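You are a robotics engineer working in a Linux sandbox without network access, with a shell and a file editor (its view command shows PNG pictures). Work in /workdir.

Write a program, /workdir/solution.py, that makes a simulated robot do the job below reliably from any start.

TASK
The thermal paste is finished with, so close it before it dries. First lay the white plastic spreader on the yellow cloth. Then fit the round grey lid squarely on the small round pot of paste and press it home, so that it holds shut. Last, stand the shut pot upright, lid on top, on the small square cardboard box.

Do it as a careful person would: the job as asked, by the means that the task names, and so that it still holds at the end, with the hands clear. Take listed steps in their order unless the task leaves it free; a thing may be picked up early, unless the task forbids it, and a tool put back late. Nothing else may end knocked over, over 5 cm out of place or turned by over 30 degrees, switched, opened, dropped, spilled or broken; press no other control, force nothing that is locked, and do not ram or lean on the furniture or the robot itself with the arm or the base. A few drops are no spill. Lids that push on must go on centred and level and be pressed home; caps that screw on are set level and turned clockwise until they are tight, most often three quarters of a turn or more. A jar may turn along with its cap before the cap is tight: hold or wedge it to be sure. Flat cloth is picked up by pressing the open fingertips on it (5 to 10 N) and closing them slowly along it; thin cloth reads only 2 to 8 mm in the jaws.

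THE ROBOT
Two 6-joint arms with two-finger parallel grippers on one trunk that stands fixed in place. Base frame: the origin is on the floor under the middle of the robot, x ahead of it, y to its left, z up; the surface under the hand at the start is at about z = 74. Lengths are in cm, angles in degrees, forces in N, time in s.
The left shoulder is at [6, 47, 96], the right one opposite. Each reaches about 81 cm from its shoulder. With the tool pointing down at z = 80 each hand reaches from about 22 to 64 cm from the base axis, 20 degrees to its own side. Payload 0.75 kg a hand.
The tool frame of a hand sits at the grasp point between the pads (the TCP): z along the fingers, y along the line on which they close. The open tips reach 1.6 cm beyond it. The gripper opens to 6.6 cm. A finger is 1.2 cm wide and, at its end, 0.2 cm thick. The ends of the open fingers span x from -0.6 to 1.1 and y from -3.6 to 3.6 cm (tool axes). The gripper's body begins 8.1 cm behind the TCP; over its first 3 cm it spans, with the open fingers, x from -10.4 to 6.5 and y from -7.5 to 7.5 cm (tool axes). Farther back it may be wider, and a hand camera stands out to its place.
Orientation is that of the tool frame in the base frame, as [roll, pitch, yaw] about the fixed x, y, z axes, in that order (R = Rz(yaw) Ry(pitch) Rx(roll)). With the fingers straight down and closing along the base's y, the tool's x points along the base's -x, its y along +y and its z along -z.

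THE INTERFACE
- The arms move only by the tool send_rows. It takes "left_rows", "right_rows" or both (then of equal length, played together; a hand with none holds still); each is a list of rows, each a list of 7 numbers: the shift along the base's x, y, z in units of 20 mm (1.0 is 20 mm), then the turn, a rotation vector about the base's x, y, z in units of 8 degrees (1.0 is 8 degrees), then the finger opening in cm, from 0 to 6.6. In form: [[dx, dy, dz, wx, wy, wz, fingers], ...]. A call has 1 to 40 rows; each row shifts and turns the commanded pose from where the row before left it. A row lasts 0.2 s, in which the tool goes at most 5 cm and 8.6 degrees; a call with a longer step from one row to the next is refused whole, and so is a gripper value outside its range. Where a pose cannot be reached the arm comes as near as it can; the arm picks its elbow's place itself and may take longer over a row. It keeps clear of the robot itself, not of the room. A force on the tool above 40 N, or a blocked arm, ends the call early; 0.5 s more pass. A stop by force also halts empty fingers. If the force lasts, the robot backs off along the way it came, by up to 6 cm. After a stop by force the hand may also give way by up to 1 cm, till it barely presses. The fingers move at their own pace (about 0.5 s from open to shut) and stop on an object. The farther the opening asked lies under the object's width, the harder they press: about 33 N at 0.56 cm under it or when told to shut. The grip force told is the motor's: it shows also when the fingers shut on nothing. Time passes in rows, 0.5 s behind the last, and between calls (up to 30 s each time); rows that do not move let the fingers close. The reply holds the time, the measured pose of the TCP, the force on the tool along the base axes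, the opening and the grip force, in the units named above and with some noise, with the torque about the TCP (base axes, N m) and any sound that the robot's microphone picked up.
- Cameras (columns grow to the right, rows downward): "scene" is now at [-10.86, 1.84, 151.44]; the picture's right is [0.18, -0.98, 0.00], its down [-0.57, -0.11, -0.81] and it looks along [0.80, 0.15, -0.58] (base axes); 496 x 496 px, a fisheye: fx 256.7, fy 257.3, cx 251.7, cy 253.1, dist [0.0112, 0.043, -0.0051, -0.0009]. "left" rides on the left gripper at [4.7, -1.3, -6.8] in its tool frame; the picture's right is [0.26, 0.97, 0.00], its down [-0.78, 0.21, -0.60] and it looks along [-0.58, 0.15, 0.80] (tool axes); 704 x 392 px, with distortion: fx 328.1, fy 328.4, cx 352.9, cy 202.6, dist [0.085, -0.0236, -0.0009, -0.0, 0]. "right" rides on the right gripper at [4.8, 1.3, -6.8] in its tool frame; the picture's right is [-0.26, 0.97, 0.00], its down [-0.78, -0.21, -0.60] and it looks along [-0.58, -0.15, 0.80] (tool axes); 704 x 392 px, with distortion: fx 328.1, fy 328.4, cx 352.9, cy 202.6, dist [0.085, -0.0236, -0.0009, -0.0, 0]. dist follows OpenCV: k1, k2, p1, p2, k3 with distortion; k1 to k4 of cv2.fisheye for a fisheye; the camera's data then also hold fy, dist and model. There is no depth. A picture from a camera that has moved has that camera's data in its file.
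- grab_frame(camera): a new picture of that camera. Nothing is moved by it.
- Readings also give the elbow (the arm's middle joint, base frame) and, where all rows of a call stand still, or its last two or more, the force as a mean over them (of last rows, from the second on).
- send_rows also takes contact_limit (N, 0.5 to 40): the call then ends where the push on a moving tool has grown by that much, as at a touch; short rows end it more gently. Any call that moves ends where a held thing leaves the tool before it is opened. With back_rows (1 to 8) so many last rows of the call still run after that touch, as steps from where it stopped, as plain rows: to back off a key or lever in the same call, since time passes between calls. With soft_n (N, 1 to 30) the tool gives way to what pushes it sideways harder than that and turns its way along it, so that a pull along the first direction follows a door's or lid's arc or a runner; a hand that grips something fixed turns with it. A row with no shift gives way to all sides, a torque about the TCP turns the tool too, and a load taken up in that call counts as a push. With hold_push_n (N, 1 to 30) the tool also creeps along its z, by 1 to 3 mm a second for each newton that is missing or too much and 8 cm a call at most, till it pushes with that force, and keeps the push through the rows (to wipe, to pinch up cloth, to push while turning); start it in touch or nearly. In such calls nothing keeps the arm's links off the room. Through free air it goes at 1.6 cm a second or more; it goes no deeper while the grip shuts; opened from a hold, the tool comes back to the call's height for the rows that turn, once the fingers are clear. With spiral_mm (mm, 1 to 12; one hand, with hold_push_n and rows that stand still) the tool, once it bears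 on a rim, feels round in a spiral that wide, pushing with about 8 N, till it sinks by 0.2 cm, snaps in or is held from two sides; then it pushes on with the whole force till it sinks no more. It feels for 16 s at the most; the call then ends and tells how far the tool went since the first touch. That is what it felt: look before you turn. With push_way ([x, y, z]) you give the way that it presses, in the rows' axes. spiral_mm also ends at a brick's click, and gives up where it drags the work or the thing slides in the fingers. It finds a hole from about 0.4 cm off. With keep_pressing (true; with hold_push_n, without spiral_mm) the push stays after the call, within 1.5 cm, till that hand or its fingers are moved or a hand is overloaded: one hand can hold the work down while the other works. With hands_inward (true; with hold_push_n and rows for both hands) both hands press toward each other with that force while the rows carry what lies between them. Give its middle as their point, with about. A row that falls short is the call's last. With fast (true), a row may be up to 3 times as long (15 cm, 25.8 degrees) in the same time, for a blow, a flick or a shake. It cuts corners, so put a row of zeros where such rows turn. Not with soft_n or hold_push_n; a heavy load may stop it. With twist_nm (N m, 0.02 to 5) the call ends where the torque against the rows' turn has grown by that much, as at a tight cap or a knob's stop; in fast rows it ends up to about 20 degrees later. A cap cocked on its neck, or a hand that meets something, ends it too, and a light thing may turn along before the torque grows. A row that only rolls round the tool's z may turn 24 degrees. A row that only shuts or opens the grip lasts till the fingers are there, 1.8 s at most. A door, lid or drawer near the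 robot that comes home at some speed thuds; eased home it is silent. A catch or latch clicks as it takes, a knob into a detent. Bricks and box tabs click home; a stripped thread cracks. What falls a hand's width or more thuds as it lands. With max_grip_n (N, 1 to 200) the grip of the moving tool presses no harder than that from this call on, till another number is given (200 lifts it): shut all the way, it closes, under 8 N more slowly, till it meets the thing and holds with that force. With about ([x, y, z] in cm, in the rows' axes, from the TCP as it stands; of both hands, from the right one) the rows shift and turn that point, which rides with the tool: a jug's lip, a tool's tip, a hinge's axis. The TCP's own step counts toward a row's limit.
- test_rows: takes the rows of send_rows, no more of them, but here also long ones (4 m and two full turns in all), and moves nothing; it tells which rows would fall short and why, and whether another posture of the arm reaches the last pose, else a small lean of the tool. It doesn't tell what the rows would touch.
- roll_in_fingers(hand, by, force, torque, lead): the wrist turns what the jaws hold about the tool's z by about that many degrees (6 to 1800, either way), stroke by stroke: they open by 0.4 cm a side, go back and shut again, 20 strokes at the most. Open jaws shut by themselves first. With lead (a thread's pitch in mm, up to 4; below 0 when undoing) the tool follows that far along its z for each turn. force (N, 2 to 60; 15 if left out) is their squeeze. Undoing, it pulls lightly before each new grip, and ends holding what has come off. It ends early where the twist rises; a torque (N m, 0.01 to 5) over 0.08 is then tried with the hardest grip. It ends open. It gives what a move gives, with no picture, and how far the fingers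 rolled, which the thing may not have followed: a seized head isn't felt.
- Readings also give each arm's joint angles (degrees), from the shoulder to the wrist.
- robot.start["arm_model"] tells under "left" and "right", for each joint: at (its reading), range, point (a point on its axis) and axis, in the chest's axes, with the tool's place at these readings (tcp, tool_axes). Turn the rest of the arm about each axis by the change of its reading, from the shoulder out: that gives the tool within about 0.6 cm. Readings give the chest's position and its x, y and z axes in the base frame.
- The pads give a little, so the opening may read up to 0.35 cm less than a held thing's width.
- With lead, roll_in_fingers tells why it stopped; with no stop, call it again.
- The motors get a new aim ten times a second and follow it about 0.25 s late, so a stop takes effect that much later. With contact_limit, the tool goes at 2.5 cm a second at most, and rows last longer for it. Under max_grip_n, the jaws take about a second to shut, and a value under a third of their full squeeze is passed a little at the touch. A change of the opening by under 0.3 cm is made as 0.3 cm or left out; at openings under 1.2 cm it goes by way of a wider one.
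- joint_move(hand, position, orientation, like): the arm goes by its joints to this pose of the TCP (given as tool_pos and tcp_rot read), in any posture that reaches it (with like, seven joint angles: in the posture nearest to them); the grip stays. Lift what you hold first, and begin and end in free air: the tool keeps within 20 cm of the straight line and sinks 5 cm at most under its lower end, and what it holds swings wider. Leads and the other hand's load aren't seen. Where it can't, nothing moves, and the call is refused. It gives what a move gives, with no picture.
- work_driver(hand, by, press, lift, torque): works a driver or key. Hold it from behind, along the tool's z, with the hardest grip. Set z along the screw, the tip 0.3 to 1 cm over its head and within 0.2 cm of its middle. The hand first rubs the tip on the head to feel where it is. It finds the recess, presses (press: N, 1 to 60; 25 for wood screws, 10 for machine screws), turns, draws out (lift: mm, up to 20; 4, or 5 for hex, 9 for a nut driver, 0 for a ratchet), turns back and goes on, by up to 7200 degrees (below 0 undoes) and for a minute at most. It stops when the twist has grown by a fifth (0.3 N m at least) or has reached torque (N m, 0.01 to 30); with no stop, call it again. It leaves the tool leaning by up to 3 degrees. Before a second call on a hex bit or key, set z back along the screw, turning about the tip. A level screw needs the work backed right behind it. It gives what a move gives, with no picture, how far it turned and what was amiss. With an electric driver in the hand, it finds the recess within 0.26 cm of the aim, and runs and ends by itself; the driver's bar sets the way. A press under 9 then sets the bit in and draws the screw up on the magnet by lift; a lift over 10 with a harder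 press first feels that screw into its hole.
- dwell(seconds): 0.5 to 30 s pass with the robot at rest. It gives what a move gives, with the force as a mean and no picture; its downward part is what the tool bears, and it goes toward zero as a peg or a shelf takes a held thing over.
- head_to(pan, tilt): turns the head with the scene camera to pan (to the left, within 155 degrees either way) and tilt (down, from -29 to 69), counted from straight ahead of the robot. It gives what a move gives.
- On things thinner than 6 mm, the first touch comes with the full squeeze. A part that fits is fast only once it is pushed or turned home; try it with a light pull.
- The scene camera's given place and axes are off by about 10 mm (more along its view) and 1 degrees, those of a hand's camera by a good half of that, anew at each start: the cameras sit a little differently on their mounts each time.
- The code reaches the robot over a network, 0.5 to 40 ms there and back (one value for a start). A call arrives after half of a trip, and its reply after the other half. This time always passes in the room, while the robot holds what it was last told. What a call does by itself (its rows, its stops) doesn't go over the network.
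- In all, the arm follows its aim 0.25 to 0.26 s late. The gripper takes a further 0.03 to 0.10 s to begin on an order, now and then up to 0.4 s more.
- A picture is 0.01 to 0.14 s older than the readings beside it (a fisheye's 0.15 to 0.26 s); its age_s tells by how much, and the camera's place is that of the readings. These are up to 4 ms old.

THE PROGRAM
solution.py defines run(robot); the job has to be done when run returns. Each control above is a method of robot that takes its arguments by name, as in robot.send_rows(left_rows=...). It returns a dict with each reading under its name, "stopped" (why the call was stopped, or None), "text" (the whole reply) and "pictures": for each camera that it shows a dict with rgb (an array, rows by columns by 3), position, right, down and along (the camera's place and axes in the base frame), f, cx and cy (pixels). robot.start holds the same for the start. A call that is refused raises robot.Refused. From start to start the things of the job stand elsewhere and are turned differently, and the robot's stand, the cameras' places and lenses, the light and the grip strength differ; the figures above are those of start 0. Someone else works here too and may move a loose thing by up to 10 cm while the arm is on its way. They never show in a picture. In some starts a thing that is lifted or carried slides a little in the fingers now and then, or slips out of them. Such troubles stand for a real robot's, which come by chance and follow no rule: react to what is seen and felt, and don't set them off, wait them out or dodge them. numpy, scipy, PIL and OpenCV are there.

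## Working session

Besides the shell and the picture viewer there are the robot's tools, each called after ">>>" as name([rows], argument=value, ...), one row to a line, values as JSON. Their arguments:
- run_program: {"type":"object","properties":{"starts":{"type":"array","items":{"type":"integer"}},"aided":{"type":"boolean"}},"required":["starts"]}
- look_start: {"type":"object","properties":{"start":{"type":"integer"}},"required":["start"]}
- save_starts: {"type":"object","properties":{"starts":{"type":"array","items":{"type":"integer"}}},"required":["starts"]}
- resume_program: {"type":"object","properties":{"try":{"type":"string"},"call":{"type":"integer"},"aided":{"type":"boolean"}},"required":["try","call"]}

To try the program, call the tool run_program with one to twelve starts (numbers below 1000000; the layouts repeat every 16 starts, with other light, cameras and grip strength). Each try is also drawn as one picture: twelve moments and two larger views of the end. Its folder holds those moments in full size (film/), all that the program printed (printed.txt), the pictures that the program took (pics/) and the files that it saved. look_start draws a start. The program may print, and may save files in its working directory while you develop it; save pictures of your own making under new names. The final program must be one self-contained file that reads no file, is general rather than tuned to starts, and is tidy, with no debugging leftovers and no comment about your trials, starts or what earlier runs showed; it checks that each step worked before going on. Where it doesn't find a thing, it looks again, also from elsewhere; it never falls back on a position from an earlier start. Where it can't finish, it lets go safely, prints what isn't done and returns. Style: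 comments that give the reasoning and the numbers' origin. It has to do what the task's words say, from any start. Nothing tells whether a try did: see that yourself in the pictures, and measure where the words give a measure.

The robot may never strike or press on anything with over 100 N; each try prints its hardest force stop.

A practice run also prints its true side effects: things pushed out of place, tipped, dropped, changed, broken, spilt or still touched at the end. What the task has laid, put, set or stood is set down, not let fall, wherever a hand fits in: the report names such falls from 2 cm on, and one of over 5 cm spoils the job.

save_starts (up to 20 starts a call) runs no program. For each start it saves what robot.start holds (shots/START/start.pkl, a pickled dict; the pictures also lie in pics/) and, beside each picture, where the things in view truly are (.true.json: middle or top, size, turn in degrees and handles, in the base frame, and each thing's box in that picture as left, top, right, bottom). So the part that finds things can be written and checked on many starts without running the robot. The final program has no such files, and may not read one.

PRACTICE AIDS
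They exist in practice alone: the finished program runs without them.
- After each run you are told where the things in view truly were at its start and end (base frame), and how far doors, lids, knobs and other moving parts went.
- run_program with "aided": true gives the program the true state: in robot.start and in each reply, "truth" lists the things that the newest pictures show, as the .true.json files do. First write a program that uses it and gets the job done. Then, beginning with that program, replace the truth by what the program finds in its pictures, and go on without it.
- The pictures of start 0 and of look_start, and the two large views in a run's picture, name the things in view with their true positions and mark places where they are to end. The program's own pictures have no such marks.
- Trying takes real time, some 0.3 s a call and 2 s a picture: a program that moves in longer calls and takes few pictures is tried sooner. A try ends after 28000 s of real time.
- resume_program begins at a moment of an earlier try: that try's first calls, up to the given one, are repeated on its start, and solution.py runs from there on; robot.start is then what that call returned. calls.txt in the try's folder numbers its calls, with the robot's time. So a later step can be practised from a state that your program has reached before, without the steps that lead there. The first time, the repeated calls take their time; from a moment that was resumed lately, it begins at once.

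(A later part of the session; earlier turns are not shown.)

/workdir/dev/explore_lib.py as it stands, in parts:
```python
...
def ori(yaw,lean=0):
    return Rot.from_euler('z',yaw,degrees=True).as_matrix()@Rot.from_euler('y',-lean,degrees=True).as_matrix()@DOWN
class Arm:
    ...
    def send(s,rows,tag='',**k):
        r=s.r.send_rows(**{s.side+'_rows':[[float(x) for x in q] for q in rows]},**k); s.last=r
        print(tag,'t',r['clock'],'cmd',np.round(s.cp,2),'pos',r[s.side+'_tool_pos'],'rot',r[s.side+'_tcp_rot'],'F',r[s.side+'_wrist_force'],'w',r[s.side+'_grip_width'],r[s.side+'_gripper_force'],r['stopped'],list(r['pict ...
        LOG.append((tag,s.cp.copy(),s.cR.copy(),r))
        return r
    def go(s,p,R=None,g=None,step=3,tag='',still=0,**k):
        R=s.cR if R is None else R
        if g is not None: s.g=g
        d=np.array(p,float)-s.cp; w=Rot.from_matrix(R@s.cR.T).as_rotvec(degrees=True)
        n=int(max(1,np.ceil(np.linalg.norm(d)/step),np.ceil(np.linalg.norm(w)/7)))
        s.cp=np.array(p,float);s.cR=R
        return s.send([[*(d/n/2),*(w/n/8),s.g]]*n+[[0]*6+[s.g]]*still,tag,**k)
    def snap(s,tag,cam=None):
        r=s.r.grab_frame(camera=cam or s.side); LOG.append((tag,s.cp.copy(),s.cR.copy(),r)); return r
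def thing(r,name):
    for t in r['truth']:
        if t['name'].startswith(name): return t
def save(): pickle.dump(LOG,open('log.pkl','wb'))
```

>>> run_program(starts=[2], aided=true)

```text
start 2: the program ran to its end; ended at 53 s after 79 calls; force stops 0; side effects: none; picture: runs/002_start2/film.png
truly, at the start (base frame, cm): paste spreader middle [31.2, -16.4, 74.2], turned -125.0 degrees; yellow lint-free cloth middle [35.5, -1.3, 74.1], its own corners [[27.3, -9.6, 74.1], [42.7, -9.5, 74.1], [43.2, 6.0, 74.1], [27.8, 5.9, 74.1]], 100% lying open; pot of thermal paste middle [38.6, -21.4, 74.9], turned 105.0 degrees; boxed cooler middle [63.8, -28.4, 78.5], turned 153.0 degrees; lid of the paste pot middle [41.0, -34.0, 74.3], turned 0.0 degrees; yellow-tagged hard disk middle [53.8, 2.5, 75.3], turned 90.0 degrees; white-tagged hard disk middle [53.8, 14.5, 75.3], turned 90.0 degrees; usb stick middle [61.0, -18.0, 74.4], turned 0.0 degrees; network card middle [52.2, -54.9, 75.1], turned 0.0 degrees; bottle of cleaning alcohol middle [69.0, 23.0, 85.2], turned 0.0 degrees; dusting brush middle [66.0, -56.7, 74.6], turned 90.0 degrees
truly, at the end (base frame, cm): paste spreader middle [31.2, -16.4, 74.2], turned -125.0 degrees; yellow lint-free cloth middle [35.5, -1.3, 74.1], its own corners [[27.3, -9.6, 74.1], [42.7, -9.5, 74.1], [43.2, 6.0, 74.1], [27.8, 5.9, 74.1]], 100% lying open; pot of thermal paste middle [38.6, -21.4, 74.9], turned 105.0 degrees; boxed cooler middle [63.8, -28.4, 78.5], turned 153.0 degrees; lid of the paste pot middle [41.0, -34.0, 74.3], turned 0.0 degrees; yellow-tagged hard disk middle [53.8, 2.5, 75.3], turned 90.0 degrees; white-tagged hard disk middle [53.8, 14.5, 75.3], turned 90.0 degrees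; usb stick middle [61.0, -18.0, 74.4], turned 0.0 degrees; bottle of cleaning alcohol middle [69.0, 23.0, 85.2], turned 0.0 degrees; network card middle [52.2, -54.9, 75.1], turned 0.0 degrees
] rot [179.7, 0.0, -160.0] F [5.6, 3.3, -3.1] w 6.55 0.2 None []
dz t 37.8 cmd [ 41.  -34.   78.3] pos [40.75, -34.04, 78.13] rot [179.7, -0.1, -160.0] F [6.9, 3.6, -4.4] w 6.55 0.0 None []
dz t 38.5 cmd [ 41.  -34.   78.4] pos [40.74, -34.05, 78.13] rot [179.7, -0.1, -160.0] F [6.6, 2.5, -4.4] w 6.55 0.0 None []
dz t 39.2 cmd [ 41.  -34.   78.5] pos [40.65, -34.07, 78.11] rot [179.7, -0.4, -160.0] F [5.9, 3.6, -5.6] w 6.55 0.0 None []
dz t 39.9 cmd [ 41.  -34.   78.6] pos [40.57, -34.13, 78.14] rot [179.7, -0.6, -160.0] F [5.9, 2.9, -7.0] w 6.55 0.2 None []
-dz t 40.6 cmd [ 41.  -34.   78.5] pos [40.56, -34.14, 78.14] rot [179.7, -0.6, -160.0] F [4.1, 2.9, -4.8] w 6.55 0.1 None []
-dz t 41.4 cmd [ 41.  -34.   78.4] pos [40.56, -34.15, 78.15] rot [179.7, -0.6, -160.0] F [5.5, 2.7, -3.5] w 6.55 0.1 None []
-dz t 42.1 cmd [ 41.  -34.   78.3] pos [40.56, -34.15, 78.15] rot [179.7, -0.6, -160.0] F [5.2, 2.3, -2.3] w 6.55 0.0 None []
-dz t 42.8 cmd [ 41.  -34.   78.2] pos [40.61, -34.13, 78.15] rot [179.7, -0.5, -160.0] F [4.9, 1.8, -1.4] w 6.55 0.1 None []
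-dz t 43.5 cmd [ 41.  -34.   78.1] pos [40.68, -34.08, 78.15] rot [179.7, -0.3, -160.0] F [5.1, 2.4, -0.7] w 6.55 0.1 None []
-dz t 44.2 cmd [ 41. -34.  78.] pos [40.77, -34.1, 78.14] rot [179.7, 0.0, -160.0] F [2.1, 1.0, 2.4] w 6.55 0.1 None []
up t 45.2 cmd [ 41. -34.  84.] pos [40.36, -34.29, 83.07] rot [179.7, -1.4, -160.0] F [-0.8, -0.2, -8.6] w 6.55 0.0 None []
pot of88 t 46.7 cmd [ 38.6 -21.4  88. ] pos [38.47, -21.77, 88.27] rot [179.7, 0.4, -160.1] F [-11.3, -8.8, -0.4] w 6.55 0.0 None []
pot of83 t 47.6 cmd [ 38.6 -21.4  83. ] pos [38.65, -21.46, 83.67] rot [179.7, 0.6, -160.2] F [3.3, 1.7, 5.9] w 6.55 0.0 None []
pot of80 t 48.4 cmd [ 38.6 -21.4  80. ] pos [38.67, -21.4, 80.74] rot [179.7, 0.6, -160.1] F [2.6, 1.1, 4.8] w 6.55 0.1 None []
up t 49.5 cmd [ 38.6 -21.4  88. ] pos [38.19, -21.82, 86.89] rot [-179.6, -1.5, -160.2] F [0.1, -0.7, -8.2] w 6.55 0.1 None []
paste spreader88 t 50.6 cmd [ 31.2 -16.4  88. ] pos [31.21, -16.74, 87.19] rot [-179.2, -1.1, -160.1] F [10.7, 11.2, -3.3] w 6.55 0.1 None []
paste spreader83 t 51.6 cmd [ 31.2 -16.4  83. ] pos [31.26, -16.42, 83.69] rot [179.8, 0.7, -160.1] F [1.3, 1.5, 5.4] w 6.55 0.1 None []
paste spreader80 t 52.3 cmd [ 31.2 -16.4  80. ] pos [31.25, -16.41, 80.67] rot [179.8, 0.7, -160.0] F [2.3, 2.7, 5.1] w 6.55 0.1 None []
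up t 53.5 cmd [ 31.2 -16.4  88. ] pos [30.97, -16.82, 86.96] rot [-179.0, -1.2, -160.1] F [-0.6, -1.0, -8.4] w 6.55 0.1 None []
```

```bash
cd /workdir; ls runs/002_start2 runs/002_start2/pics; cut -c1-210 runs/002_start2/printed.txt | sed -n '1,3p;5,32p;40,90p'
```

```text
runs/002_start2:
calls.txt
film
film.png
log.pkl
pics
printed.txt
solution.py

runs/002_start2/pics:
000_left.json
000_left.png
000_right.json
000_right.png
000_scene.json
000_scene.png
004_right.json
004_right.png
006_right.json
006_right.png
009_right.json
009_right.png
011_right.json
011_right.png
013_right.json
013_right.png
015_right.json
015_right.png
017_right.json
017_right.png
020_right.json
020_right.png
022_right.json
022_right.png
024_right.json
024_right.png
026_right.json
026_right.png
029_right.json
029_right.png
031_right.json
031_right.png
075_right.json
075_right.png
078_right.json
078_right.png
080_right.json
080_right.png
083_right.json
083_right.png
085_right.json
085_right.png
087_right.json
087_right.png
<class 'list'> 
zero t 0.9 cmd [ 40.54 -30.26  97.71] pos [40.54, -30.26, 97.71] rot [-179.8, -0.5, 180.0] F [0.1, -0.8, -1.7] w 6.6 0.0 None []
zero t 1.9 cmd [ 40.54 -30.26  97.71] pos [40.54, -30.26, 97.71] rot [-179.8, -0.5, -179.9] F [-0.7, -0.3, -1.0] w 6.6 0.1 None []
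clock: 2.8
left_tool_pos: [34.7, 6.66, 98.21]
left_tcp_rot: [179.4, -0.4, 180.0]
left_wrist_force: [3.5, -6.1, 3.3]
left_mean force: [4.69, -6.55, 3.51]
left_moment: [0.26, 0.16, 0.05]
left_grip_width: 6.6
left_gripper_force: 0.0
left_joint angles: [54.5, 29.1, 0.0, 63.1, 0.1, 88.6, 54.5]
left_elbow: [17.48, 30.89, 119.31]
right_tool_pos: [40.54, -30.26, 97.72]
right_tcp_rot: [-179.8, -0.5, -179.9]
right_wrist_force: [0.6, -1.0, -0.1]
right_mean force: [0.04, -0.48, -0.92]
right_moment: [0.1, -0.17, 0.01]
right_grip_width: 6.6
right_gripper_force: 0.1
right_joint angles: [25.8, 6.8, 0.0, 97.4, 0.1, 76.3, 25.7]
right_elbow: [14.51, -42.91, 125.12]
right joints allow a turn about the tool's z of: [150.0, -200.0]
chest position: [-0.02, -0.0, 95.99]
chest axes: [[1.0, 0.0, 0.0], [0.0, 1.0, 0.0], [0.0, 0.0, 1.0]]
head pan, tilt: [17.6, 54.8]
dict_keys(['stopped', 'text', 'clock', 'left_tool_pos', 'left_tcp_rot', 'left_wrist_force', 'left_mean force', 'left_moment', 'left_grip_width', 'left_gripper_force', 'left_joint angles', 'left_elbow', 'right_t
taken
dict_keys(['stopped', 'text', 'taken', 'truth', 'pictures'])
lid95 t 3.9 cmd [ 41. -34.  95.] pos [41.03, -33.77, 94.91] rot [179.7, -0.8, -160.0] F [10.7, 5.1, 3.0] w 6.6 0.0 None []
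lid88 t 5.1 cmd [ 41. -34.  88.] pos [40.93, -33.91, 88.78] rot [179.7, 0.7, -159.9] F [1.6, 2.1, 5.4] w 6.6 0.1 None []
g1 t 15.0 cmd [ 41. -34.  78.] pos [40.89, -34.04, 78.54] rot [179.7, 0.5, -160.0] F [0.2, 0.3, 5.5] w 1.01 0.1 None []
g0 t 16.5 cmd [ 41. -34.  78.] pos [40.89, -34.04, 78.53] rot [179.7, 0.5, -160.0] F [-4.9, -1.3, 5.5] w 0.0 25.1 None []
g6.6 t 18.3 cmd [ 41. -34.  78.] pos [40.89, -34.04, 78.52] rot [179.7, 0.5, -160.0] F [-4.1, -1.0, 2.4] w 6.55 0.1 None []
dx t 19.0 cmd [ 41.1 -34.   78. ] pos [40.87, -34.05, 78.46] rot [179.7, 0.4, -160.0] F [-9.4, -2.1, 4.7] w 6.55 0.2 None []
dx t 19.7 cmd [ 41.2 -34.   78. ] pos [40.88, -34.05, 78.46] rot [179.7, 0.4, -160.0] F [-7.9, -2.2, 3.1] w 6.55 0.0 None []
dx t 20.5 cmd [ 41.3 -34.   78. ] pos [40.91, -34.05, 78.44] rot [179.7, 0.4, -160.0] F [-11.6, -3.4, 3.7] w 6.55 0.1 None []
dx t 21.2 cmd [ 41.4 -34.   78. ] pos [41.05, -33.98, 78.4] rot [179.7, 0.5, -160.0] F [-11.9, -4.0, 3.5] w 6.55 0.0 None []
dx t 21.9 cmd [ 41.5 -34.   78. ] pos [41.15, -34.05, 78.36] rot [179.7, 0.5, -160.0] F [-11.8, -2.9, 3.0] w 6.55 0.0 None []
dx t 22.6 cmd [ 41.6 -34.   78. ] pos [41.2, -34.04, 78.33] rot [179.7, 0.5, -160.0] F [-11.7, -3.2, 2.9] w 6.55 0.0 None []
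-dx t 23.3 cmd [ 41.5 -34.   78. ] pos [41.24, -34.03, 78.38] rot [179.7, 0.4, -160.0] F [-8.3, -3.0, 4.8] w 6.55 0.1 None []
-dx t 24.1 cmd [ 41.4 -34.   78. ] pos [41.25, -34.03, 78.37] rot [179.7, 0.4, -160.0] F [-3.7, -0.1, 2.8] w 6.55 0.1 None []
-dx t 24.8 cmd [ 41.3 -34.   78. ] pos [41.24, -34.03, 78.37] rot [179.7, 0.4, -160.0] F [1.8, 0.8, 2.9] w 6.55 0.1 None []
-dx t 25.5 cmd [ 41.2 -34.   78. ] pos [41.17, -34.06, 78.33] rot [179.7, 0.3, -160.0] F [5.3, 1.9, 1.5] w 6.55 0.0 None []
-dx t 26.2 cmd [ 41.1 -34.   78. ] pos [41.04, -34.09, 78.27] rot [179.7, 0.2, -160.0] F [6.6, 1.8, 1.3] w 6.55 0.1 None []
-dx t 26.9 cmd [ 41. -34.  78.] pos [40.91, -34.15, 78.18] rot [179.7, 0.1, -160.0] F [5.4, 1.5, 2.0] w 6.55 0.0 None []
dy t 27.7 cmd [ 41.  -33.9  78. ] pos [40.87, -34.1, 78.17] rot [179.7, 0.1, -160.1] F [4.0, 0.4, 1.6] w 6.55 0.1 None []
dy t 28.4 cmd [ 41.  -33.8  78. ] pos [40.88, -34.03, 78.14] rot [179.7, 0.1, -160.1] F [3.9, 0.8, 0.4] w 6.55 0.1 None []
dy t 29.1 cmd [ 41.  -33.7  78. ] pos [40.79, -33.88, 78.15] rot [179.7, 0.1, -160.1] F [-1.8, -1.1, 0.3] w 6.55 0.1 None []
dy t 29.8 cmd [ 41.  -33.6  78. ] pos [40.77, -33.83, 78.14] rot [179.7, 0.1, -160.1] F [-0.3, -1.0, 0.7] w 6.55 0.0 None []
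dy t 30.6 cmd [ 41.  -33.5  78. ] pos [40.74, -33.75, 78.14] rot [179.7, 0.1, -160.0] F [0.7, -1.2, -1.0] w 6.55 0.0 None []
dy t 31.3 cmd [ 41.  -33.4  78. ] pos [40.71, -33.67, 78.14] rot [179.7, 0.1, -160.0] F [-5.7, -4.3, 0.1] w 6.55 0.0 None []
-dy t 32.0 cmd [ 41.  -33.5  78. ] pos [40.71, -33.64, 78.15] rot [179.7, 0.1, -160.0] F [-4.6, -1.9, 2.3] w 6.55 0.1 None []
-dy t 32.7 cmd [ 41.  -33.6  78. ] pos [40.72, -33.64, 78.15] rot [179.7, 0.1, -160.0] F [-0.6, 0.1, 0.3] w 6.55 0.1 None []
-dy t 33.4 cmd [ 41.  -33.7  78. ] pos [40.72, -33.65, 78.15] rot [179.7, 0.1, -160.0] F [-0.3, 1.5, 0.3] w 6.55 0.1 None []
-dy t 34.2 cmd [ 41.  -33.8  78. ] pos [40.74, -33.72, 78.15] rot [179.7, 0.1, -159.9] F [-0.4, 0.1, 0.3] w 6.55 0.1 None []
-dy t 34.9 cmd [ 41.  -33.9  78. ] pos [40.74, -33.73, 78.14] rot [179.7, 0.1, -160.0] F [4.5, 2.7, 0.2] w 6.55 0.1 None []
-dy t 35.6 cmd [ 41. -34.  78.] pos [40.78, -33.94, 78.14] rot [179.7, 0.1, -160.0] F [4.9, 3.8, -0.4] w 6.55 0.0 None []
dz t 36.3 cmd [ 41.  -34.   78.1] pos [40.77, -33.95, 78.13] rot [179.7, 0.0, -160.0] F [4.8, 3.3, -1.5] w 6.55 0.0 None []
dz t 37.0 cmd [ 41.  -34.   78.2] pos [40.76, -33.96, 78.13] rot [179.7, 0.0, -160.0] F [5.6, 3.3, -3.1] w 6.55 0.2 None []
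dz t 37.8 cmd [ 41.  -34.   78.3] pos [40.75, -34.04, 78.13] rot [179.7, -0.1, -160.0] F [6.9, 3.6, -4.4] w 6.55 0.0 None []
dz t 38.5 cmd [ 41.  -34.   78.4] pos [40.74, -34.05, 78.13] rot [179.7, -0.1, -160.0] F [6.6, 2.5, -4.4] w 6.55 0.0 None []
dz t 39.2 cmd [ 41.  -34.   78.5] pos [40.65, -34.07, 78.11] rot [179.7, -0.4, -160.0] F [5.9, 3.6, -5.6] w 6.55 0.0 None []
dz t 39.9 cmd [ 41.  -34.   78.6] pos [40.57, -34.13, 78.14] rot [179.7, -0.6, -160.0] F [5.9, 2.9, -7.0] w 6.55 0.2 None []
-dz t 40.6 cmd [ 41.  -34.   78.5] pos [40.56, -34.14, 78.14] rot [179.7, -0.6, -160.0] F [4.1, 2.9, -4.8] w 6.55 0.1 None []
-dz t 41.4 cmd [ 41.  -34.   78.4] pos [40.56, -34.15, 78.15] rot [179.7, -0.6, -160.0] F [5.5, 2.7, -3.5] w 6.55 0.1 None []
-dz t 42.1 cmd [ 41.  -34.   78.3] pos [40.56, -34.15, 78.15] rot [179.7, -0.6, -160.0] F [5.2, 2.3, -2.3] w 6.55 0.0 None []
-dz t 42.8 cmd [ 41.  -34.   78.2] pos [40.61, -34.13, 78.15] rot [179.7, -0.5, -160.0] F [4.9, 1.8, -1.4] w 6.55 0.1 None []
-dz t 43.5 cmd [ 41.  -34.   78.1] pos [40.68, -34.08, 78.15] rot [179.7, -0.3, -160.0] F [5.1, 2.4, -0.7] w 6.55 0.1 None []
-dz t 44.2 cmd [ 41. -34.  78.] pos [40.77, -34.1, 78.14] rot [179.7, 0.0, -160.0] F [2.1, 1.0, 2.4] w 6.55 0.1 None []
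up t 45.2 cmd [ 41. -34.  84.] pos [40.36, -34.29, 83.07] rot [179.7, -1.4, -160.0] F [-0.8, -0.2, -8.6] w 6.55 0.0 None []
pot of88 t 46.7 cmd [ 38.6 -21.4  88. ] pos [38.47, -21.77, 88.27] rot [179.7, 0.4, -160.1] F [-11.3, -8.8, -0.4] w 6.55 0.0 None []
pot of83 t 47.6 cmd [ 38.6 -21.4  83. ] pos [38.65, -21.46, 83.67] rot [179.7, 0.6, -160.2] F [3.3, 1.7, 5.9] w 6.55 0.0 None []
pot of80 t 48.4 cmd [ 38.6 -21.4  80. ] pos [38.67, -21.4, 80.74] rot [179.7, 0.6, -160.1] F [2.6, 1.1, 4.8] w 6.55 0.1 None []
up t 49.5 cmd [ 38.6 -21.4  88. ] pos [38.19, -21.82, 86.89] rot [-179.6, -1.5, -160.2] F [0.1, -0.7, -8.2] w 6.55 0.1 None []
paste spreader88 t 50.6 cmd [ 31.2 -16.4  88. ] pos [31.21, -16.74, 87.19] rot [-179.2, -1.1, -160.1] F [10.7, 11.2, -3.3] w 6.55 0.1 None []
paste spreader83 t 51.6 cmd [ 31.2 -16.4  83. ] pos [31.26, -16.42, 83.69] rot [179.8, 0.7, -160.1] F [1.3, 1.5, 5.4] w 6.55 0.1 None []
paste spreader80 t 52.3 cmd [ 31.2 -16.4  80. ] pos [31.25, -16.41, 80.67] rot [179.8, 0.7, -160.0] F [2.3, 2.7, 5.1] w 6.55 0.1 None []
up t 53.5 cmd [ 31.2 -16.4  88. ] pos [30.97, -16.82, 86.96] rot [-179.0, -1.2, -160.1] F [-0.6, -1.0, -8.4] w 6.55 0.1 None []
```

```bash
cd /workdir; cat > dev/mont.py <<'EOF'
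import sys,cv2,numpy as np,os
def mont(files,out,cols=2,scale=1.0):
    ims=[]
    for f in files:
        im=cv2.imread(f) if isinstance(f,str) else f.copy()
        if scale!=1: im=cv2.resize(im,None,fx=scale,fy=scale,interpolation=cv2.INTER_AREA if scale<1 else cv2.INTER_CUBIC)
        if isinstance(f,str): cv2.putText(im,os.path.basename(f)[:-4],(5,18),0,.6,(0,0,255),2)
        ims.append(im)
    h=max(i.shape[0] for i in ims);w=max(i.shape[1] for i in ims)
    ims=[cv2.copyMakeBorder(i,0,h-i.shape[0],0,w-i.shape[1],0) for i in ims]
    while len(ims)%cols: ims.append(ims[0]*0)
    cv2.imwrite(out,np.vstack([np.hstack(ims[i:i+cols]) for i in range(0,len(ims),cols)]))
if __name__=='__main__':
    mont(sys.argv[4:],sys.argv[1],int(sys.argv[2]),float(sys.argv[3]))
EOF
cd runs/002_start2/pics; python3 ../../../dev/mont.py /workdir/pics/m.png 2 1 009_right.png 013_right.png 022_right.png 029_right.png 078_right.png 080_right.png 083_right.png 087_right.png
```

```text
(no output)
```

View /workdir/pics/m.png

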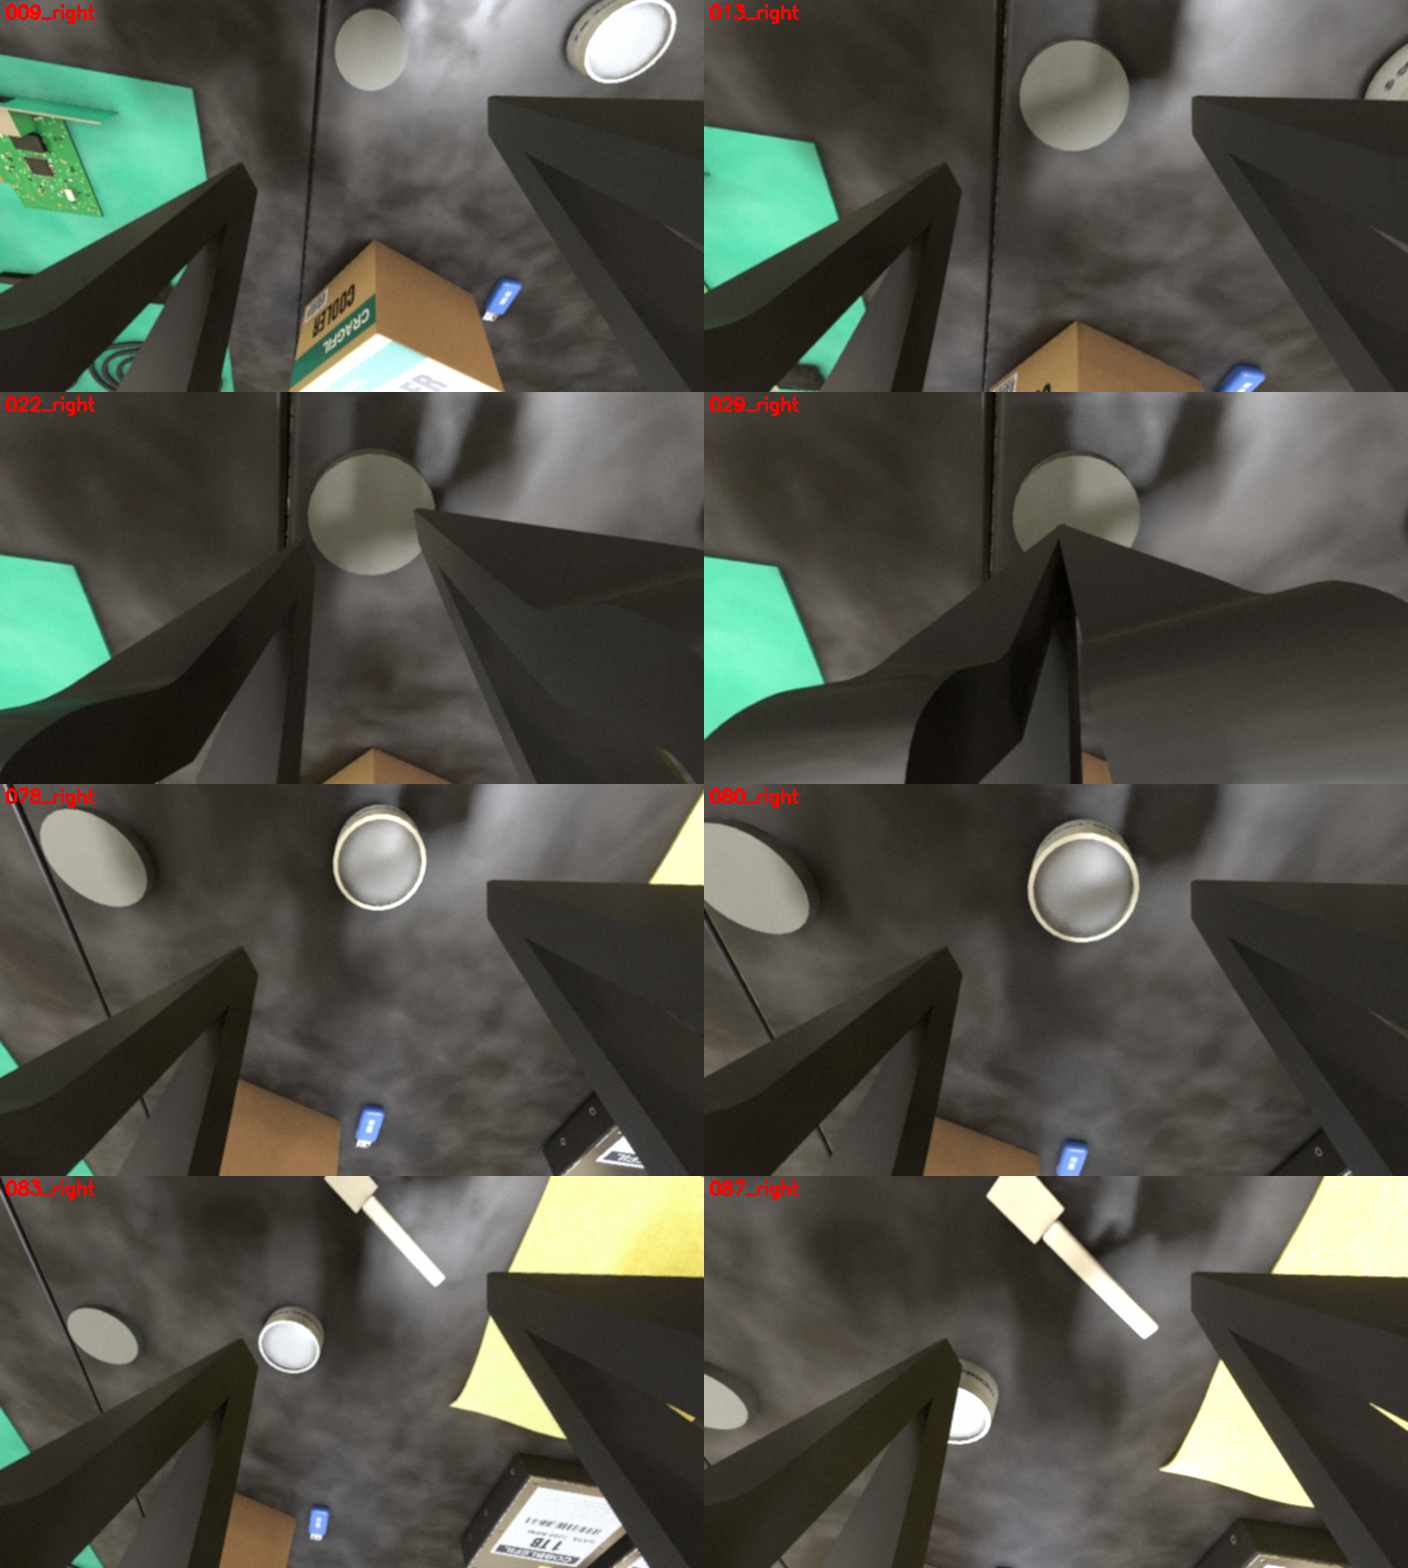

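```bash
cd /workdir; cat > dev/kin.py <<'EOF'
import numpy as np,pickle
from scipy.spatial.transform import Rotation as Rot
def rotm(rpy): return Rot.from_euler('xyz',rpy,degrees=True).as_matrix()
class Chain:
    def __init__(s,start,side):
        m=start['arm_model'][side]; k=[0,1,3,4,5,6]; s.k=k
        s.q0=np.array(m['at'])[k]; s.pt=np.array(m['point'])[k]+start['chest position']; s.ax=np.array(m['axis'])[k]
        s.ax/=np.linalg.norm(s.ax,axis=1)[:,None]
        s.tcp=np.array(m['tcp'])+start['chest position']; s.R0=Rot.from_matrix(np.array(m['tool_axes']).T).as_matrix()
    def fk(s,q):
        R=np.eye(3);t=np.zeros(3);A=[];P=[]
        for i in range(6):
            A.append(R@s.ax[i]);P.append(R@s.pt[i]+t)
            Ri=Rot.from_rotvec(s.ax[i]*np.radians(q[i]-s.q0[i])).as_matrix()
            t=t+R@(s.pt[i]-Ri@s.pt[i]);R=R@Ri
        p=R@s.tcp+t;A=np.array(A)
        J=np.vstack([np.cross(A,p-np.array(P)).T,A.T])
        return p,R@s.R0,J
    def ik(s,p,R,q):
        q=np.array(q,float)
        for i in range(30):
            a,B,J=s.fk(q)
            e=np.r_[p-a,Rot.from_matrix(R@B.T).as_rotvec()]
            d=np.degrees(np.linalg.solve(J,e)); q+=d*min(1,20/abs(d).max())
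            if abs(d).max()<1e-4:break
        return q
EOF
python3 - <<'EOF'
import sys; sys.path.insert(0,'/workdir/dev')
from kin import *
np.set_printoptions(precision=2,suppress=True,linewidth=200)
st=pickle.load(open('/workdir/shots/2/start.pkl','rb'));C=Chain(st,'right')
L=pickle.load(open('/workdir/runs/002_start2/log.pkl','rb'))
for tag,cp,cR,r in L:
    if 'right_tool_pos' not in r: continue
    q=np.array(r['right_joint angles'])[C.k]
    p,R,_=C.fk(q)
    qc=C.ik(cp,cR,q); qm=C.ik(np.array(r['right_tool_pos']),rotm(r['right_tcp_rot']),q)
    print('%-10s'%tag[:10],q,'fk-err',p-r['right_tool_pos'],'cmd-meas',qc-qm, )
EOF
```

```text
zero       [25.8  6.8 97.4  0.1 76.3 25.7] fk-err [-0.02 -0.01  0.03] cmd-meas [-0.05 -0.03  0.04  0.09 -0.05 -0.07]
zero       [25.8  6.8 97.4  0.1 76.3 25.7] fk-err [-0.02 -0.01  0.03] cmd-meas [-0.05 -0.03  0.04  0.09 -0.05  0.03]
zero       [25.8  6.8 97.4  0.1 76.3 25.7] fk-err [-0.02 -0.01  0.02] cmd-meas [-0.05 -0.02  0.05  0.09 -0.07  0.03]
lid95      [ 20.6   6.9 103.    0.4  70.9   0.4] fk-err [-0.04  0.07 -0.04] cmd-meas [-0.15 -0.74  0.8  -0.33 -0.85 -0.04]
lid88      [ 20.4  10.8 110.6   0.4  58.    0. ] fk-err [-0.04  0.02 -0.04] cmd-meas [-0.01  1.23 -0.05 -0.35 -0.48  0.28]
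lid83      [ 20.3  16.1 114.1   0.4  49.2  -0.2] fk-err [-0.03  0.01 -0.02] cmd-meas [ 0.08  1.64 -0.57 -0.39 -0.37  0.44]
lid80      [ 20.3  20.3 114.9   0.5  44.1  -0.2] fk-err [-0.    0.   -0.02] cmd-meas [ 0.04  1.42 -0.29 -0.43 -0.43  0.45]
lid78      [ 20.3  23.2 115.2   0.5  40.9  -0.2] fk-err [0.   0.   0.01] cmd-meas [ 0.05  1.34 -0.22 -0.45 -0.42  0.5 ]
g5         [ 20.3  23.3 115.6   0.5  40.3  -0.2] fk-err [-0.05 -0.01 -0.01] cmd-meas [ 0.06  1.21 -0.5  -0.46  0.08  0.51]
g4         [ 20.3  23.3 115.6   0.5  40.5  -0.2] fk-err [-0.02  0.03 -0.01] cmd-meas [ 0.1   1.26 -0.58 -0.46 -0.08  0.55]
g3         [ 20.3  23.3 115.6   0.5  40.5  -0.2] fk-err [-0.    0.05  0.01] cmd-meas [ 0.12  1.26 -0.65 -0.46 -0.02  0.47]
g2         [ 20.2  23.4 115.7   0.5  40.5  -0.2] fk-err [-0.07 -0.04 -0.07] cmd-meas [ 0.13  1.25 -0.68 -0.46  0.03  0.48]
g1         [ 20.2  23.4 115.7   0.5  40.5  -0.2] fk-err [-0.07 -0.02 -0.03] cmd-meas [ 0.16  1.16 -0.62 -0.46 -0.04  0.51]
g0         [ 20.2  23.4 115.7   0.5  40.4  -0.2] fk-err [-0.03 -0.01 -0.02] cmd-meas [ 0.16  1.14 -0.62 -0.46 -0.02  0.51]
g6.6       [ 20.2  23.4 115.7   0.5  40.4  -0.2] fk-err [-0.03 -0.01 -0.01] cmd-meas [ 0.16  1.13 -0.62 -0.46 -0.    0.51]
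dx         [ 20.2  23.5 115.6   0.5  40.4  -0.2] fk-err [0.03 0.02 0.02] cmd-meas [ 0.11  1.14 -0.83 -0.46  0.09  0.46]
dx         [ 20.2  23.6 115.6   0.5  40.4  -0.2] fk-err [-0.01  0.01 -0.05] cmd-meas [ 0.06  1.25 -1.03 -0.46  0.19  0.41]
dx         [ 20.2  23.6 115.6   0.5  40.5  -0.2] fk-err [-0.08 -0.   -0.03] cmd-meas [ 0.03  1.3  -1.19 -0.46  0.29  0.37]
dx         [ 20.2  23.8 115.2   0.5  40.5  -0.2] fk-err [0.01 0.01 0.02] cmd-meas [-0.05  1.21 -1.14 -0.46  0.43  0.29]
dx         [ 20.   24.  115.1   0.5  40.5  -0.4] fk-err [-0.04 -0.04 -0.04] cmd-meas [ 0.05  1.18 -1.2  -0.46  0.53  0.4 ]
dx         [ 20.   24.1 114.9   0.5  40.6  -0.4] fk-err [-0.01 -0.02 -0.  ] cmd-meas [ 0.01  1.19 -1.32 -0.46  0.63  0.36]
-dx        [ 20.   24.1 114.8   0.5  40.7  -0.4] fk-err [-0.01 -0.02 -0.02] cmd-meas [ 0.07  1.05 -0.9  -0.46  0.25  0.41]
-dx        [ 20.   24.1 114.8   0.5  40.7  -0.4] fk-err [-0.02 -0.02 -0.01] cmd-meas [ 0.12  0.9  -0.65 -0.46  0.15  0.47]
-dx        [ 20.   24.1 114.8   0.5  40.7  -0.4] fk-err [-0.01 -0.02 -0.01] cmd-meas [ 0.17  0.8  -0.45 -0.46  0.05  0.52]
-dx        [ 20.   24.1 114.9   0.5  40.7  -0.4] fk-err [-0.01 -0.01 -0.  ] cmd-meas [ 0.23  0.67 -0.32 -0.46 -0.05  0.58]
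-dx        [ 20.   24.1 115.1   0.5  40.7  -0.4] fk-err [-0.02 -0.03 -0.01] cmd-meas [ 0.26  0.59 -0.34 -0.46 -0.05  0.61]
-dx        [ 20.   24.1 115.4   0.5  40.4  -0.4] fk-err [-0.   -0.02 -0.03] cmd-meas [ 0.33  0.48 -0.39 -0.46  0.01  0.68]
dy         [ 20.1  24.1 115.4   0.5  40.4  -0.2] fk-err [ 0.02 -0.   -0.02] cmd-meas [ 0.38  0.53 -0.52 -0.46  0.09  0.63]
dy         [ 20.2  24.1 115.4   0.5  40.4  -0.1] fk-err [-0.02 -0.01  0.01] cmd-meas [ 0.43  0.49 -0.53 -0.46  0.14  0.68]
dy         [ 20.5  24.1 115.4   0.5  40.4   0.1] fk-err [0.   0.02 0.  ] cmd-meas [ 0.3   0.59 -0.69 -0.46  0.2   0.56]
dy         [ 20.6  24.1 115.4   0.5  40.4   0.2] fk-err [0.   0.03 0.01] cmd-meas [ 0.36  0.62 -0.78 -0.46  0.26  0.62]
dy         [ 20.7  24.1 115.4   0.5  40.4   0.3] fk-err [0.01 0.01 0.01] cmd-meas [ 0.38  0.67 -0.87 -0.46  0.3   0.73]
dy         [ 20.8  24.1 115.4   0.5  40.4   0.4] fk-err [ 0.01 -0.01  0.01] cmd-meas [ 0.39  0.71 -0.95 -0.46  0.34  0.74]
-dy        [ 20.9  24.1 115.4   0.5  40.4   0.5] fk-err [-0.01  0.02  0.  ] cmd-meas [ 0.2   0.67 -0.84 -0.46  0.27  0.55]
-dy        [ 20.9  24.1 115.4   0.5  40.4   0.5] fk-err [-0.02  0.02  0.  ] cmd-meas [ 0.06  0.61 -0.73 -0.46  0.22  0.41]
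-dy        [ 20.9  24.1 115.4   0.5  40.4   0.4] fk-err [-0.02  0.03  0.  ] cmd-meas [-0.06  0.57 -0.65 -0.46  0.19  0.29]
-dy        [ 20.7  24.1 115.4   0.5  40.4   0.3] fk-err [ 0.01 -0.02  0.  ] cmd-meas [-0.1   0.53 -0.58 -0.46  0.15  0.35]
-dy        [ 20.7  24.1 115.4   0.5  40.4   0.3] fk-err [ 0.01 -0.01  0.01] cmd-meas [-0.23  0.48 -0.51 -0.46  0.13  0.13]
-dy        [ 20.4  24.1 115.4   0.5  40.4   0. ] fk-err [0.04 0.02 0.01] cmd-meas [-0.04  0.48 -0.51 -0.46  0.13  0.31]
dz         [ 20.4  24.1 115.5   0.5  40.4   0. ] fk-err [-0.02  0.   -0.01] cmd-meas [-0.03  0.29 -0.47 -0.46  0.18  0.32]
dz         [ 20.4  24.1 115.5   0.5  40.4   0. ] fk-err [-0.01  0.01 -0.01] cmd-meas [-0.03  0.16 -0.52 -0.46  0.36  0.33]
dz         [ 20.3  24.1 115.5   0.5  40.5  -0.1] fk-err [-0.01  0.02 -0.01] cmd-meas [ 0.09  0.02 -0.54 -0.46  0.42  0.44]
dz         [ 20.3  24.1 115.5   0.5  40.5  -0.2] fk-err [-0.    0.03 -0.01] cmd-meas [ 0.09 -0.11 -0.58 -0.46  0.59  0.45]
dz         [ 20.3  24.1 115.5   0.5  40.8  -0.2] fk-err [-0.01  0.01  0.01] cmd-meas [ 0.08 -0.3  -0.57 -0.46  0.47  0.43]
dz         [ 20.2  24.1 115.5   0.5  41.   -0.2] fk-err [ 0.03 -0.01 -0.02] cmd-meas [ 0.12 -0.37 -0.64 -0.46  0.41  0.47]
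-dz        [ 20.2  24.1 115.6   0.5  41.1  -0.2] fk-err [-0.07 -0.04 -0.05] cmd-meas [ 0.13 -0.21 -0.66 -0.46  0.27  0.48]
-dz        [ 20.2  24.  115.6   0.5  41.1  -0.2] fk-err [-0.04 -0.02  0.  ] cmd-meas [ 0.14 -0.04 -0.65 -0.46  0.1   0.49]
-dz        [ 20.2  24.  115.6   0.5  41.1  -0.2] fk-err [-0.04 -0.02  0.  ] cmd-meas [ 0.14  0.1  -0.64 -0.46 -0.07  0.49]
-dz        [ 20.2  24.  115.6   0.5  40.9  -0.2] fk-err [-0.02 -0.01  0.  ] cmd-meas [ 0.14  0.22 -0.58 -0.46 -0.15  0.49]
-dz        [ 20.2  24.  115.6   0.5  40.7  -0.2] fk-err [-0.03 -0.04  0.  ] cmd-meas [ 0.11  0.35 -0.53 -0.46 -0.12  0.46]
-dz        [ 20.2  24.  115.6   0.5  40.4  -0.2] fk-err [-0.02  0.02  0.01] cmd-meas [ 0.18  0.52 -0.58 -0.46  0.06  0.53]
up         [ 20.2  17.3 114.1   0.4  50.   -0.1] fk-err [-0.04  0.04 -0.02] cmd-meas [ 0.24 -0.85 -0.96 -0.39  0.41  0.5 ]
pot of88   [ 37.8  17.6 101.4   0.2  60.6  17.7] fk-err [-0.03  0.03 -0.01] cmd-meas [ 0.37  1.06 -1.07 -0.19  0.49  0.37]
pot of83   [ 38.   22.7 103.7   0.1  53.   18. ] fk-err [-0.04 -0.01 -0.08] cmd-meas [ 0.16  1.09 -0.29 -0.12 -0.14  0.03]
pot of80   [ 38.   26.1 104.7   0.1  48.5  18. ] fk-err [ 0.   -0.03 -0.01] cmd-meas [ 0.11  1.16 -0.25 -0.13 -0.24  0.09]
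up         [ 38.   19.6 101.3   0.1  60.7  18.1] fk-err [-0.03  0.   -0.01] cmd-meas [ 0.15 -0.98 -0.9  -0.1   0.33  0.01]
paste spre [ 50.2  16.8 105.1  -0.1  59.5  30.3] fk-err [-0.01 -0.04 -0.03] cmd-meas [ 0.26 -1.14 -0.05  0.16 -0.16  0.08]
paste spre [ 50.5  19.9 108.2  -0.2  51.2  30.7] fk-err [-0.01 -0.01 -0.  ] cmd-meas [-0.01  1.14 -0.24  0.24 -0.2  -0.25]
paste spre [ 50.5  23.6 109.4  -0.2  46.3  30.6] fk-err [-0.01 -0.02 -0.01] cmd-meas [-0.03  1.17 -0.37  0.25 -0.1  -0.2 ]
up         [ 50.5  16.8 105.7  -0.2  59.1  30.7] fk-err [-0.06 -0.04 -0.06] cmd-meas [ 0.   -1.14 -0.58  0.29  0.18 -0.24]
```

```bash
cd /workdir; cat > dev/e2.py <<'EOF'
def run(robot):
    try: main(robot)
    finally: save()
def main(robot):
    A=Arm(robot,'right'); B=Arm(robot,'left')
    T={n:np.array(thing(robot.start,n)['centre']) for n in ['paste spreader','pot of','lid of','boxed','yellow lint']}
    B.go([30,35,105],tag='L')
    c=T['yellow lint']
    A.go([c[0]-3,c[1]-1,90],ori(30),tag='cloth')
    A.go([c[0]-3,c[1]-1,80],ori(30),tag='cloth')
    for g in [6.6,5.5,4.2,3,2,1,0,6.6]:
        A.go(A.cp,g=g,tag='g%s'%g,still=3); A.snap('g%s'%g)
    A.go([c[0],c[1]-5,90],ori(0),tag='show')
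    # left camera looks at right fingers from the side
    Rl=Rot.from_euler('x',-60,degrees=True).as_matrix()@ori(-90)
    Rl=ori(-90,35)
    B.go([c[0],c[1]+14,91],Rl,tag='Lside'); B.snap('side')
    A.go(A.cp,ori(90),tag='show'); B.snap('side')
    A.go(A.cp,g=0,still=3,tag='show'); B.snap('side')
    A.go(A.cp,g=4.2,still=3,tag='show'); B.snap('side')
    B.go([30,35,105],ori(0),tag='L')
    p0=np.array([c[0]+12,-12,84.])
    A.go(p0,ori(30),g=0,tag='p0')
    rng=np.random.default_rng(0)
    for i in range(40):
        s=[0.3,1,2][i%3]
        A.go(p0+rng.normal(size=3)*s*[1,1,1],Rot.from_rotvec(rng.normal(size=3)*s*1.5,degrees=True).as_matrix()@ori(30),tag='rand',still=3)
    A.go([c[0]+12,-12,79.],ori(30),tag='p0'); A.snap('free')
    for z in np.arange(77,71.4,-0.5):
        A.go([c[0]+12,-12,z],tag='press',still=3)
        if z in(75,73,71.5): A.snap('press')
    A.go([c[0]+12,-12,79.],ori(30),tag='p0')
    A.go([c[0]+12,-12,78.],ori(30),tag='p0')
    r=A.go([c[0]+12,-12,73.],ori(30),tag='touch',step=.3,contact_limit=4); print(r['text'][:300])
    r=A.send([[0]*6+[0]]*3,'zero')
    for i in range(6): A.send([[0,0,.25,0,0,0,0]]+[[0]*6+[0]]*3,'up.5')
    r=robot.test_rows(right_rows=[[30,0,0,0,0,0,0]]); print(r)
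    r=robot.joint_move(hand='right',position=[c[0]+12,-12,84.],orientation=[180,0,-150]); print(r['text'])
EOF
cat dev/explore_lib.py dev/e2.py > solution.py
```

```text
(no output)
```

>>> run_program(starts=[5], aided=true)

```text
start 5: the program ran to its end; ended at 122 s after 99 calls; force stops 1, the hardest at 44 N; side effects: none; picture: runs/003_start5/film.png
truly, at the start (base frame, cm): paste spreader middle [40.0, -12.8, 74.2], turned 13.0 degrees; yellow lint-free cloth middle [35.5, 3.7, 74.1], its own corners [[27.3, -4.6, 74.1], [42.7, -4.5, 74.1], [43.2, 11.0, 74.1], [27.8, 10.9, 74.1]], 100% lying open; pot of thermal paste middle [33.3, -20.6, 74.9], turned -12.0 degrees; boxed cooler middle [67.1, -29.2, 78.5], turned -26.0 degrees; lid of the paste pot middle [41.0, -29.0, 74.3], turned 0.0 degrees; network card middle [52.2, -49.9, 75.1], turned 0.0 degrees; usb stick middle [61.0, -13.0, 74.4], turned 0.0 degrees; yellow-tagged hard disk middle [53.8, 7.5, 75.3], turned 90.0 degrees; dusting brush middle [66.0, -51.7, 74.6], turned 90.0 degrees; white-tagged hard disk middle [53.8, 19.5, 75.3], turned 90.0 degrees; eight gigabyte memory module middle [50.0, -65.0, 74.4], turned 0.0 degrees
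truly, at the end (base frame, cm): paste spreader middle [40.0, -12.8, 74.2], turned 13.0 degrees; yellow lint-free cloth middle [35.5, 3.7, 74.1], its own corners [[27.3, -4.6, 74.1], [42.7, -4.5, 74.1], [43.2, 11.0, 74.1], [27.8, 10.9, 74.1]], 100% lying open; pot of thermal paste middle [33.3, -20.6, 74.9], turned -12.0 degrees; boxed cooler middle [67.1, -29.2, 78.5], turned -26.0 degrees; lid of the paste pot middle [41.0, -29.0, 74.3], turned 0.0 degrees; yellow-tagged hard disk middle [53.8, 7.5, 75.3], turned 90.0 degrees; white-tagged hard disk middle [53.8, 19.5, 75.3], turned 90.0 degrees; network card middle [52.2, -49.9, 75.1], turned 0.0 degrees; screw dish middle [51.0, 53.0, 74.9], turned 0.0 degrees; dusting brush middle [66.0, -51.7, 74.6], turned 90.0 degrees; disk dock middle [81.0, 15.0, 77.1], turned 0.0 degrees; test monitor middle [88.8, -19.5, 93.2], turned 0.0 degrees
truly, parts that move: bottle of cleaning alcohol trigger turns from 0 (shut) to 20 (open) degrees: -0 at the start, -0 to -0 on the way, -0 at the end; dock test button slides from 0 (shut) to 2 (open) mm: -0 at the start, -0 to -0 on the way, -0 at the end
orners': [[43.2, 11.0, 74.1], [27.8, 10.9, 74.1], [27.3, -4.6, 74.1], [42.7, -4.5, 74.1]], 'top_z': 74.5, 'own_corners': [[27.3, -4.6, 74.1], [42.7, -4.5, 74.1], [43.2, 11.0, 74.1], [27.8, 10.9, 74.1]], 'lies_open': 1.0}, {'name': 'pot of thermal paste', 'centre': [33.3, -20.6, 74.9], 'size': [3.8, 3.8, 1.8], 'yaw': -12.0, 'tilt': 0, 'foot_top_z': [74.0, 75.8]}, {'name': 'boxed cooler', 'centre': [67.1, -29.2, 78.5], 'size': [12.0, 12.0, 9.0], 'yaw': -26.0, 'tilt': 0, 'foot_top_z': [74.0, 83.0]}, {'name': 'usb stick', 'centre': [61.0, -13.0, 74.4], 'size': [5.8, 1.8, 0.9], 'yaw': 0.0, 'tilt': 0, 'foot_top_z': [74.0, 74.9]}, {'name':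 'lid of the paste pot', 'centre': [41.0, -29.0, 74.3], 'size': [4.2, 4.2, 0.7], 'yaw': 0.0, 'tilt': 0, 'foot_top_z': [74.0, 74.7]}, {'name': 'yellow-tagged hard disk', 'centre': [53.8, 7.5, 75.3], 'size': [10.2, 2.6, 14.7], 'yaw': 90.0, 'tilt': 89, 'foot_top_z': [73.8, 76.7]}, {'name': 'white-tagged hard disk', 'centre': [53.8, 19.5, 75.3], 'size': [10.2, 2.6, 14.7], 'yaw': 90.0, 'tilt': 89, 'foot_top_z': [73.8, 76.7]}, {'name': 'network card', 'centre': [52.2, -49.9, 75.1], 'size': [9.6, 1.8, 10.2], 'yaw': 0.0, 'tilt': 90, 'foot_top_z': [74.2, 76.0]}, {'name': 'screw dish', 'centre': [51.0, 53.0, 74.9], 'size': [9.0, 7.0, 1.8], 'yaw': 0.0, 'tilt': 0, 'foot_top_z': [74.0, 75.8]}, {'name': 'dusting brush', 'centre': [66.0, -51.7, 74.6], 'size': [15.5, 3.2, 0.8], 'yaw': 90.0, 'tilt': 0, 'foot_top_z': [74.2, 75.0]}, {'name': 'disk dock', 'centre': [81.0, 15.0, 77.1], 'size': [11.0, 14.0, 6.2], 'yaw': 0.0, 'tilt': 0, 'foot_top_z': [74.0, 80.2]}, {'name': 'test monitor', 'centre': [88.8, -19.5, 93.2], 'size': [10.5, 44.0, 38.5], 'yaw': 0.0, 'tilt': 0, 'foot_top_z': [74.0, 112.5]}], 'pictures': {}}
clock: 122.4
left_tool_pos: [29.86, 35.16, 105.49]
left_tcp_rot: [-179.1, -0.1, 179.7]
left_wrist_force: [1.6, -0.2, 1.0]
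left_moment: [0.02, 0.05, 0.02]
left_grip_width: 6.59
left_gripper_force: 0.0
left_joint angles: [25.7, -17.8, 0.0, 109.5, 0.9, 87.9, 25.4]
left_elbow: [2.9, 48.48, 126.4]
right_tool_pos: [47.03, -12.53, 81.8]
right_tcp_rot: [-179.7, -2.3, -149.8]
right_wrist_force: [-7.2, -5.9, -4.5]
right_moment: [0.27, -0.29, 0.01]
right_grip_width: 0.0
right_gripper_force: 0.1
right_joint angles: [40.0, 47.5, 0.0, 62.2, 0.1, 72.6, 9.8]
right_elbow: [26.0, -30.2, 111.92]
chest position: [0.03, -0.01, 96.0]
chest axes: [[1.0, 0.0, 0.0], [0.0, 1.0, 0.0], [0.0, 0.0, 1.0]]
head pan, tilt: [3.6, 56.2]
stops so far: 1, the hardest at 44 N
```

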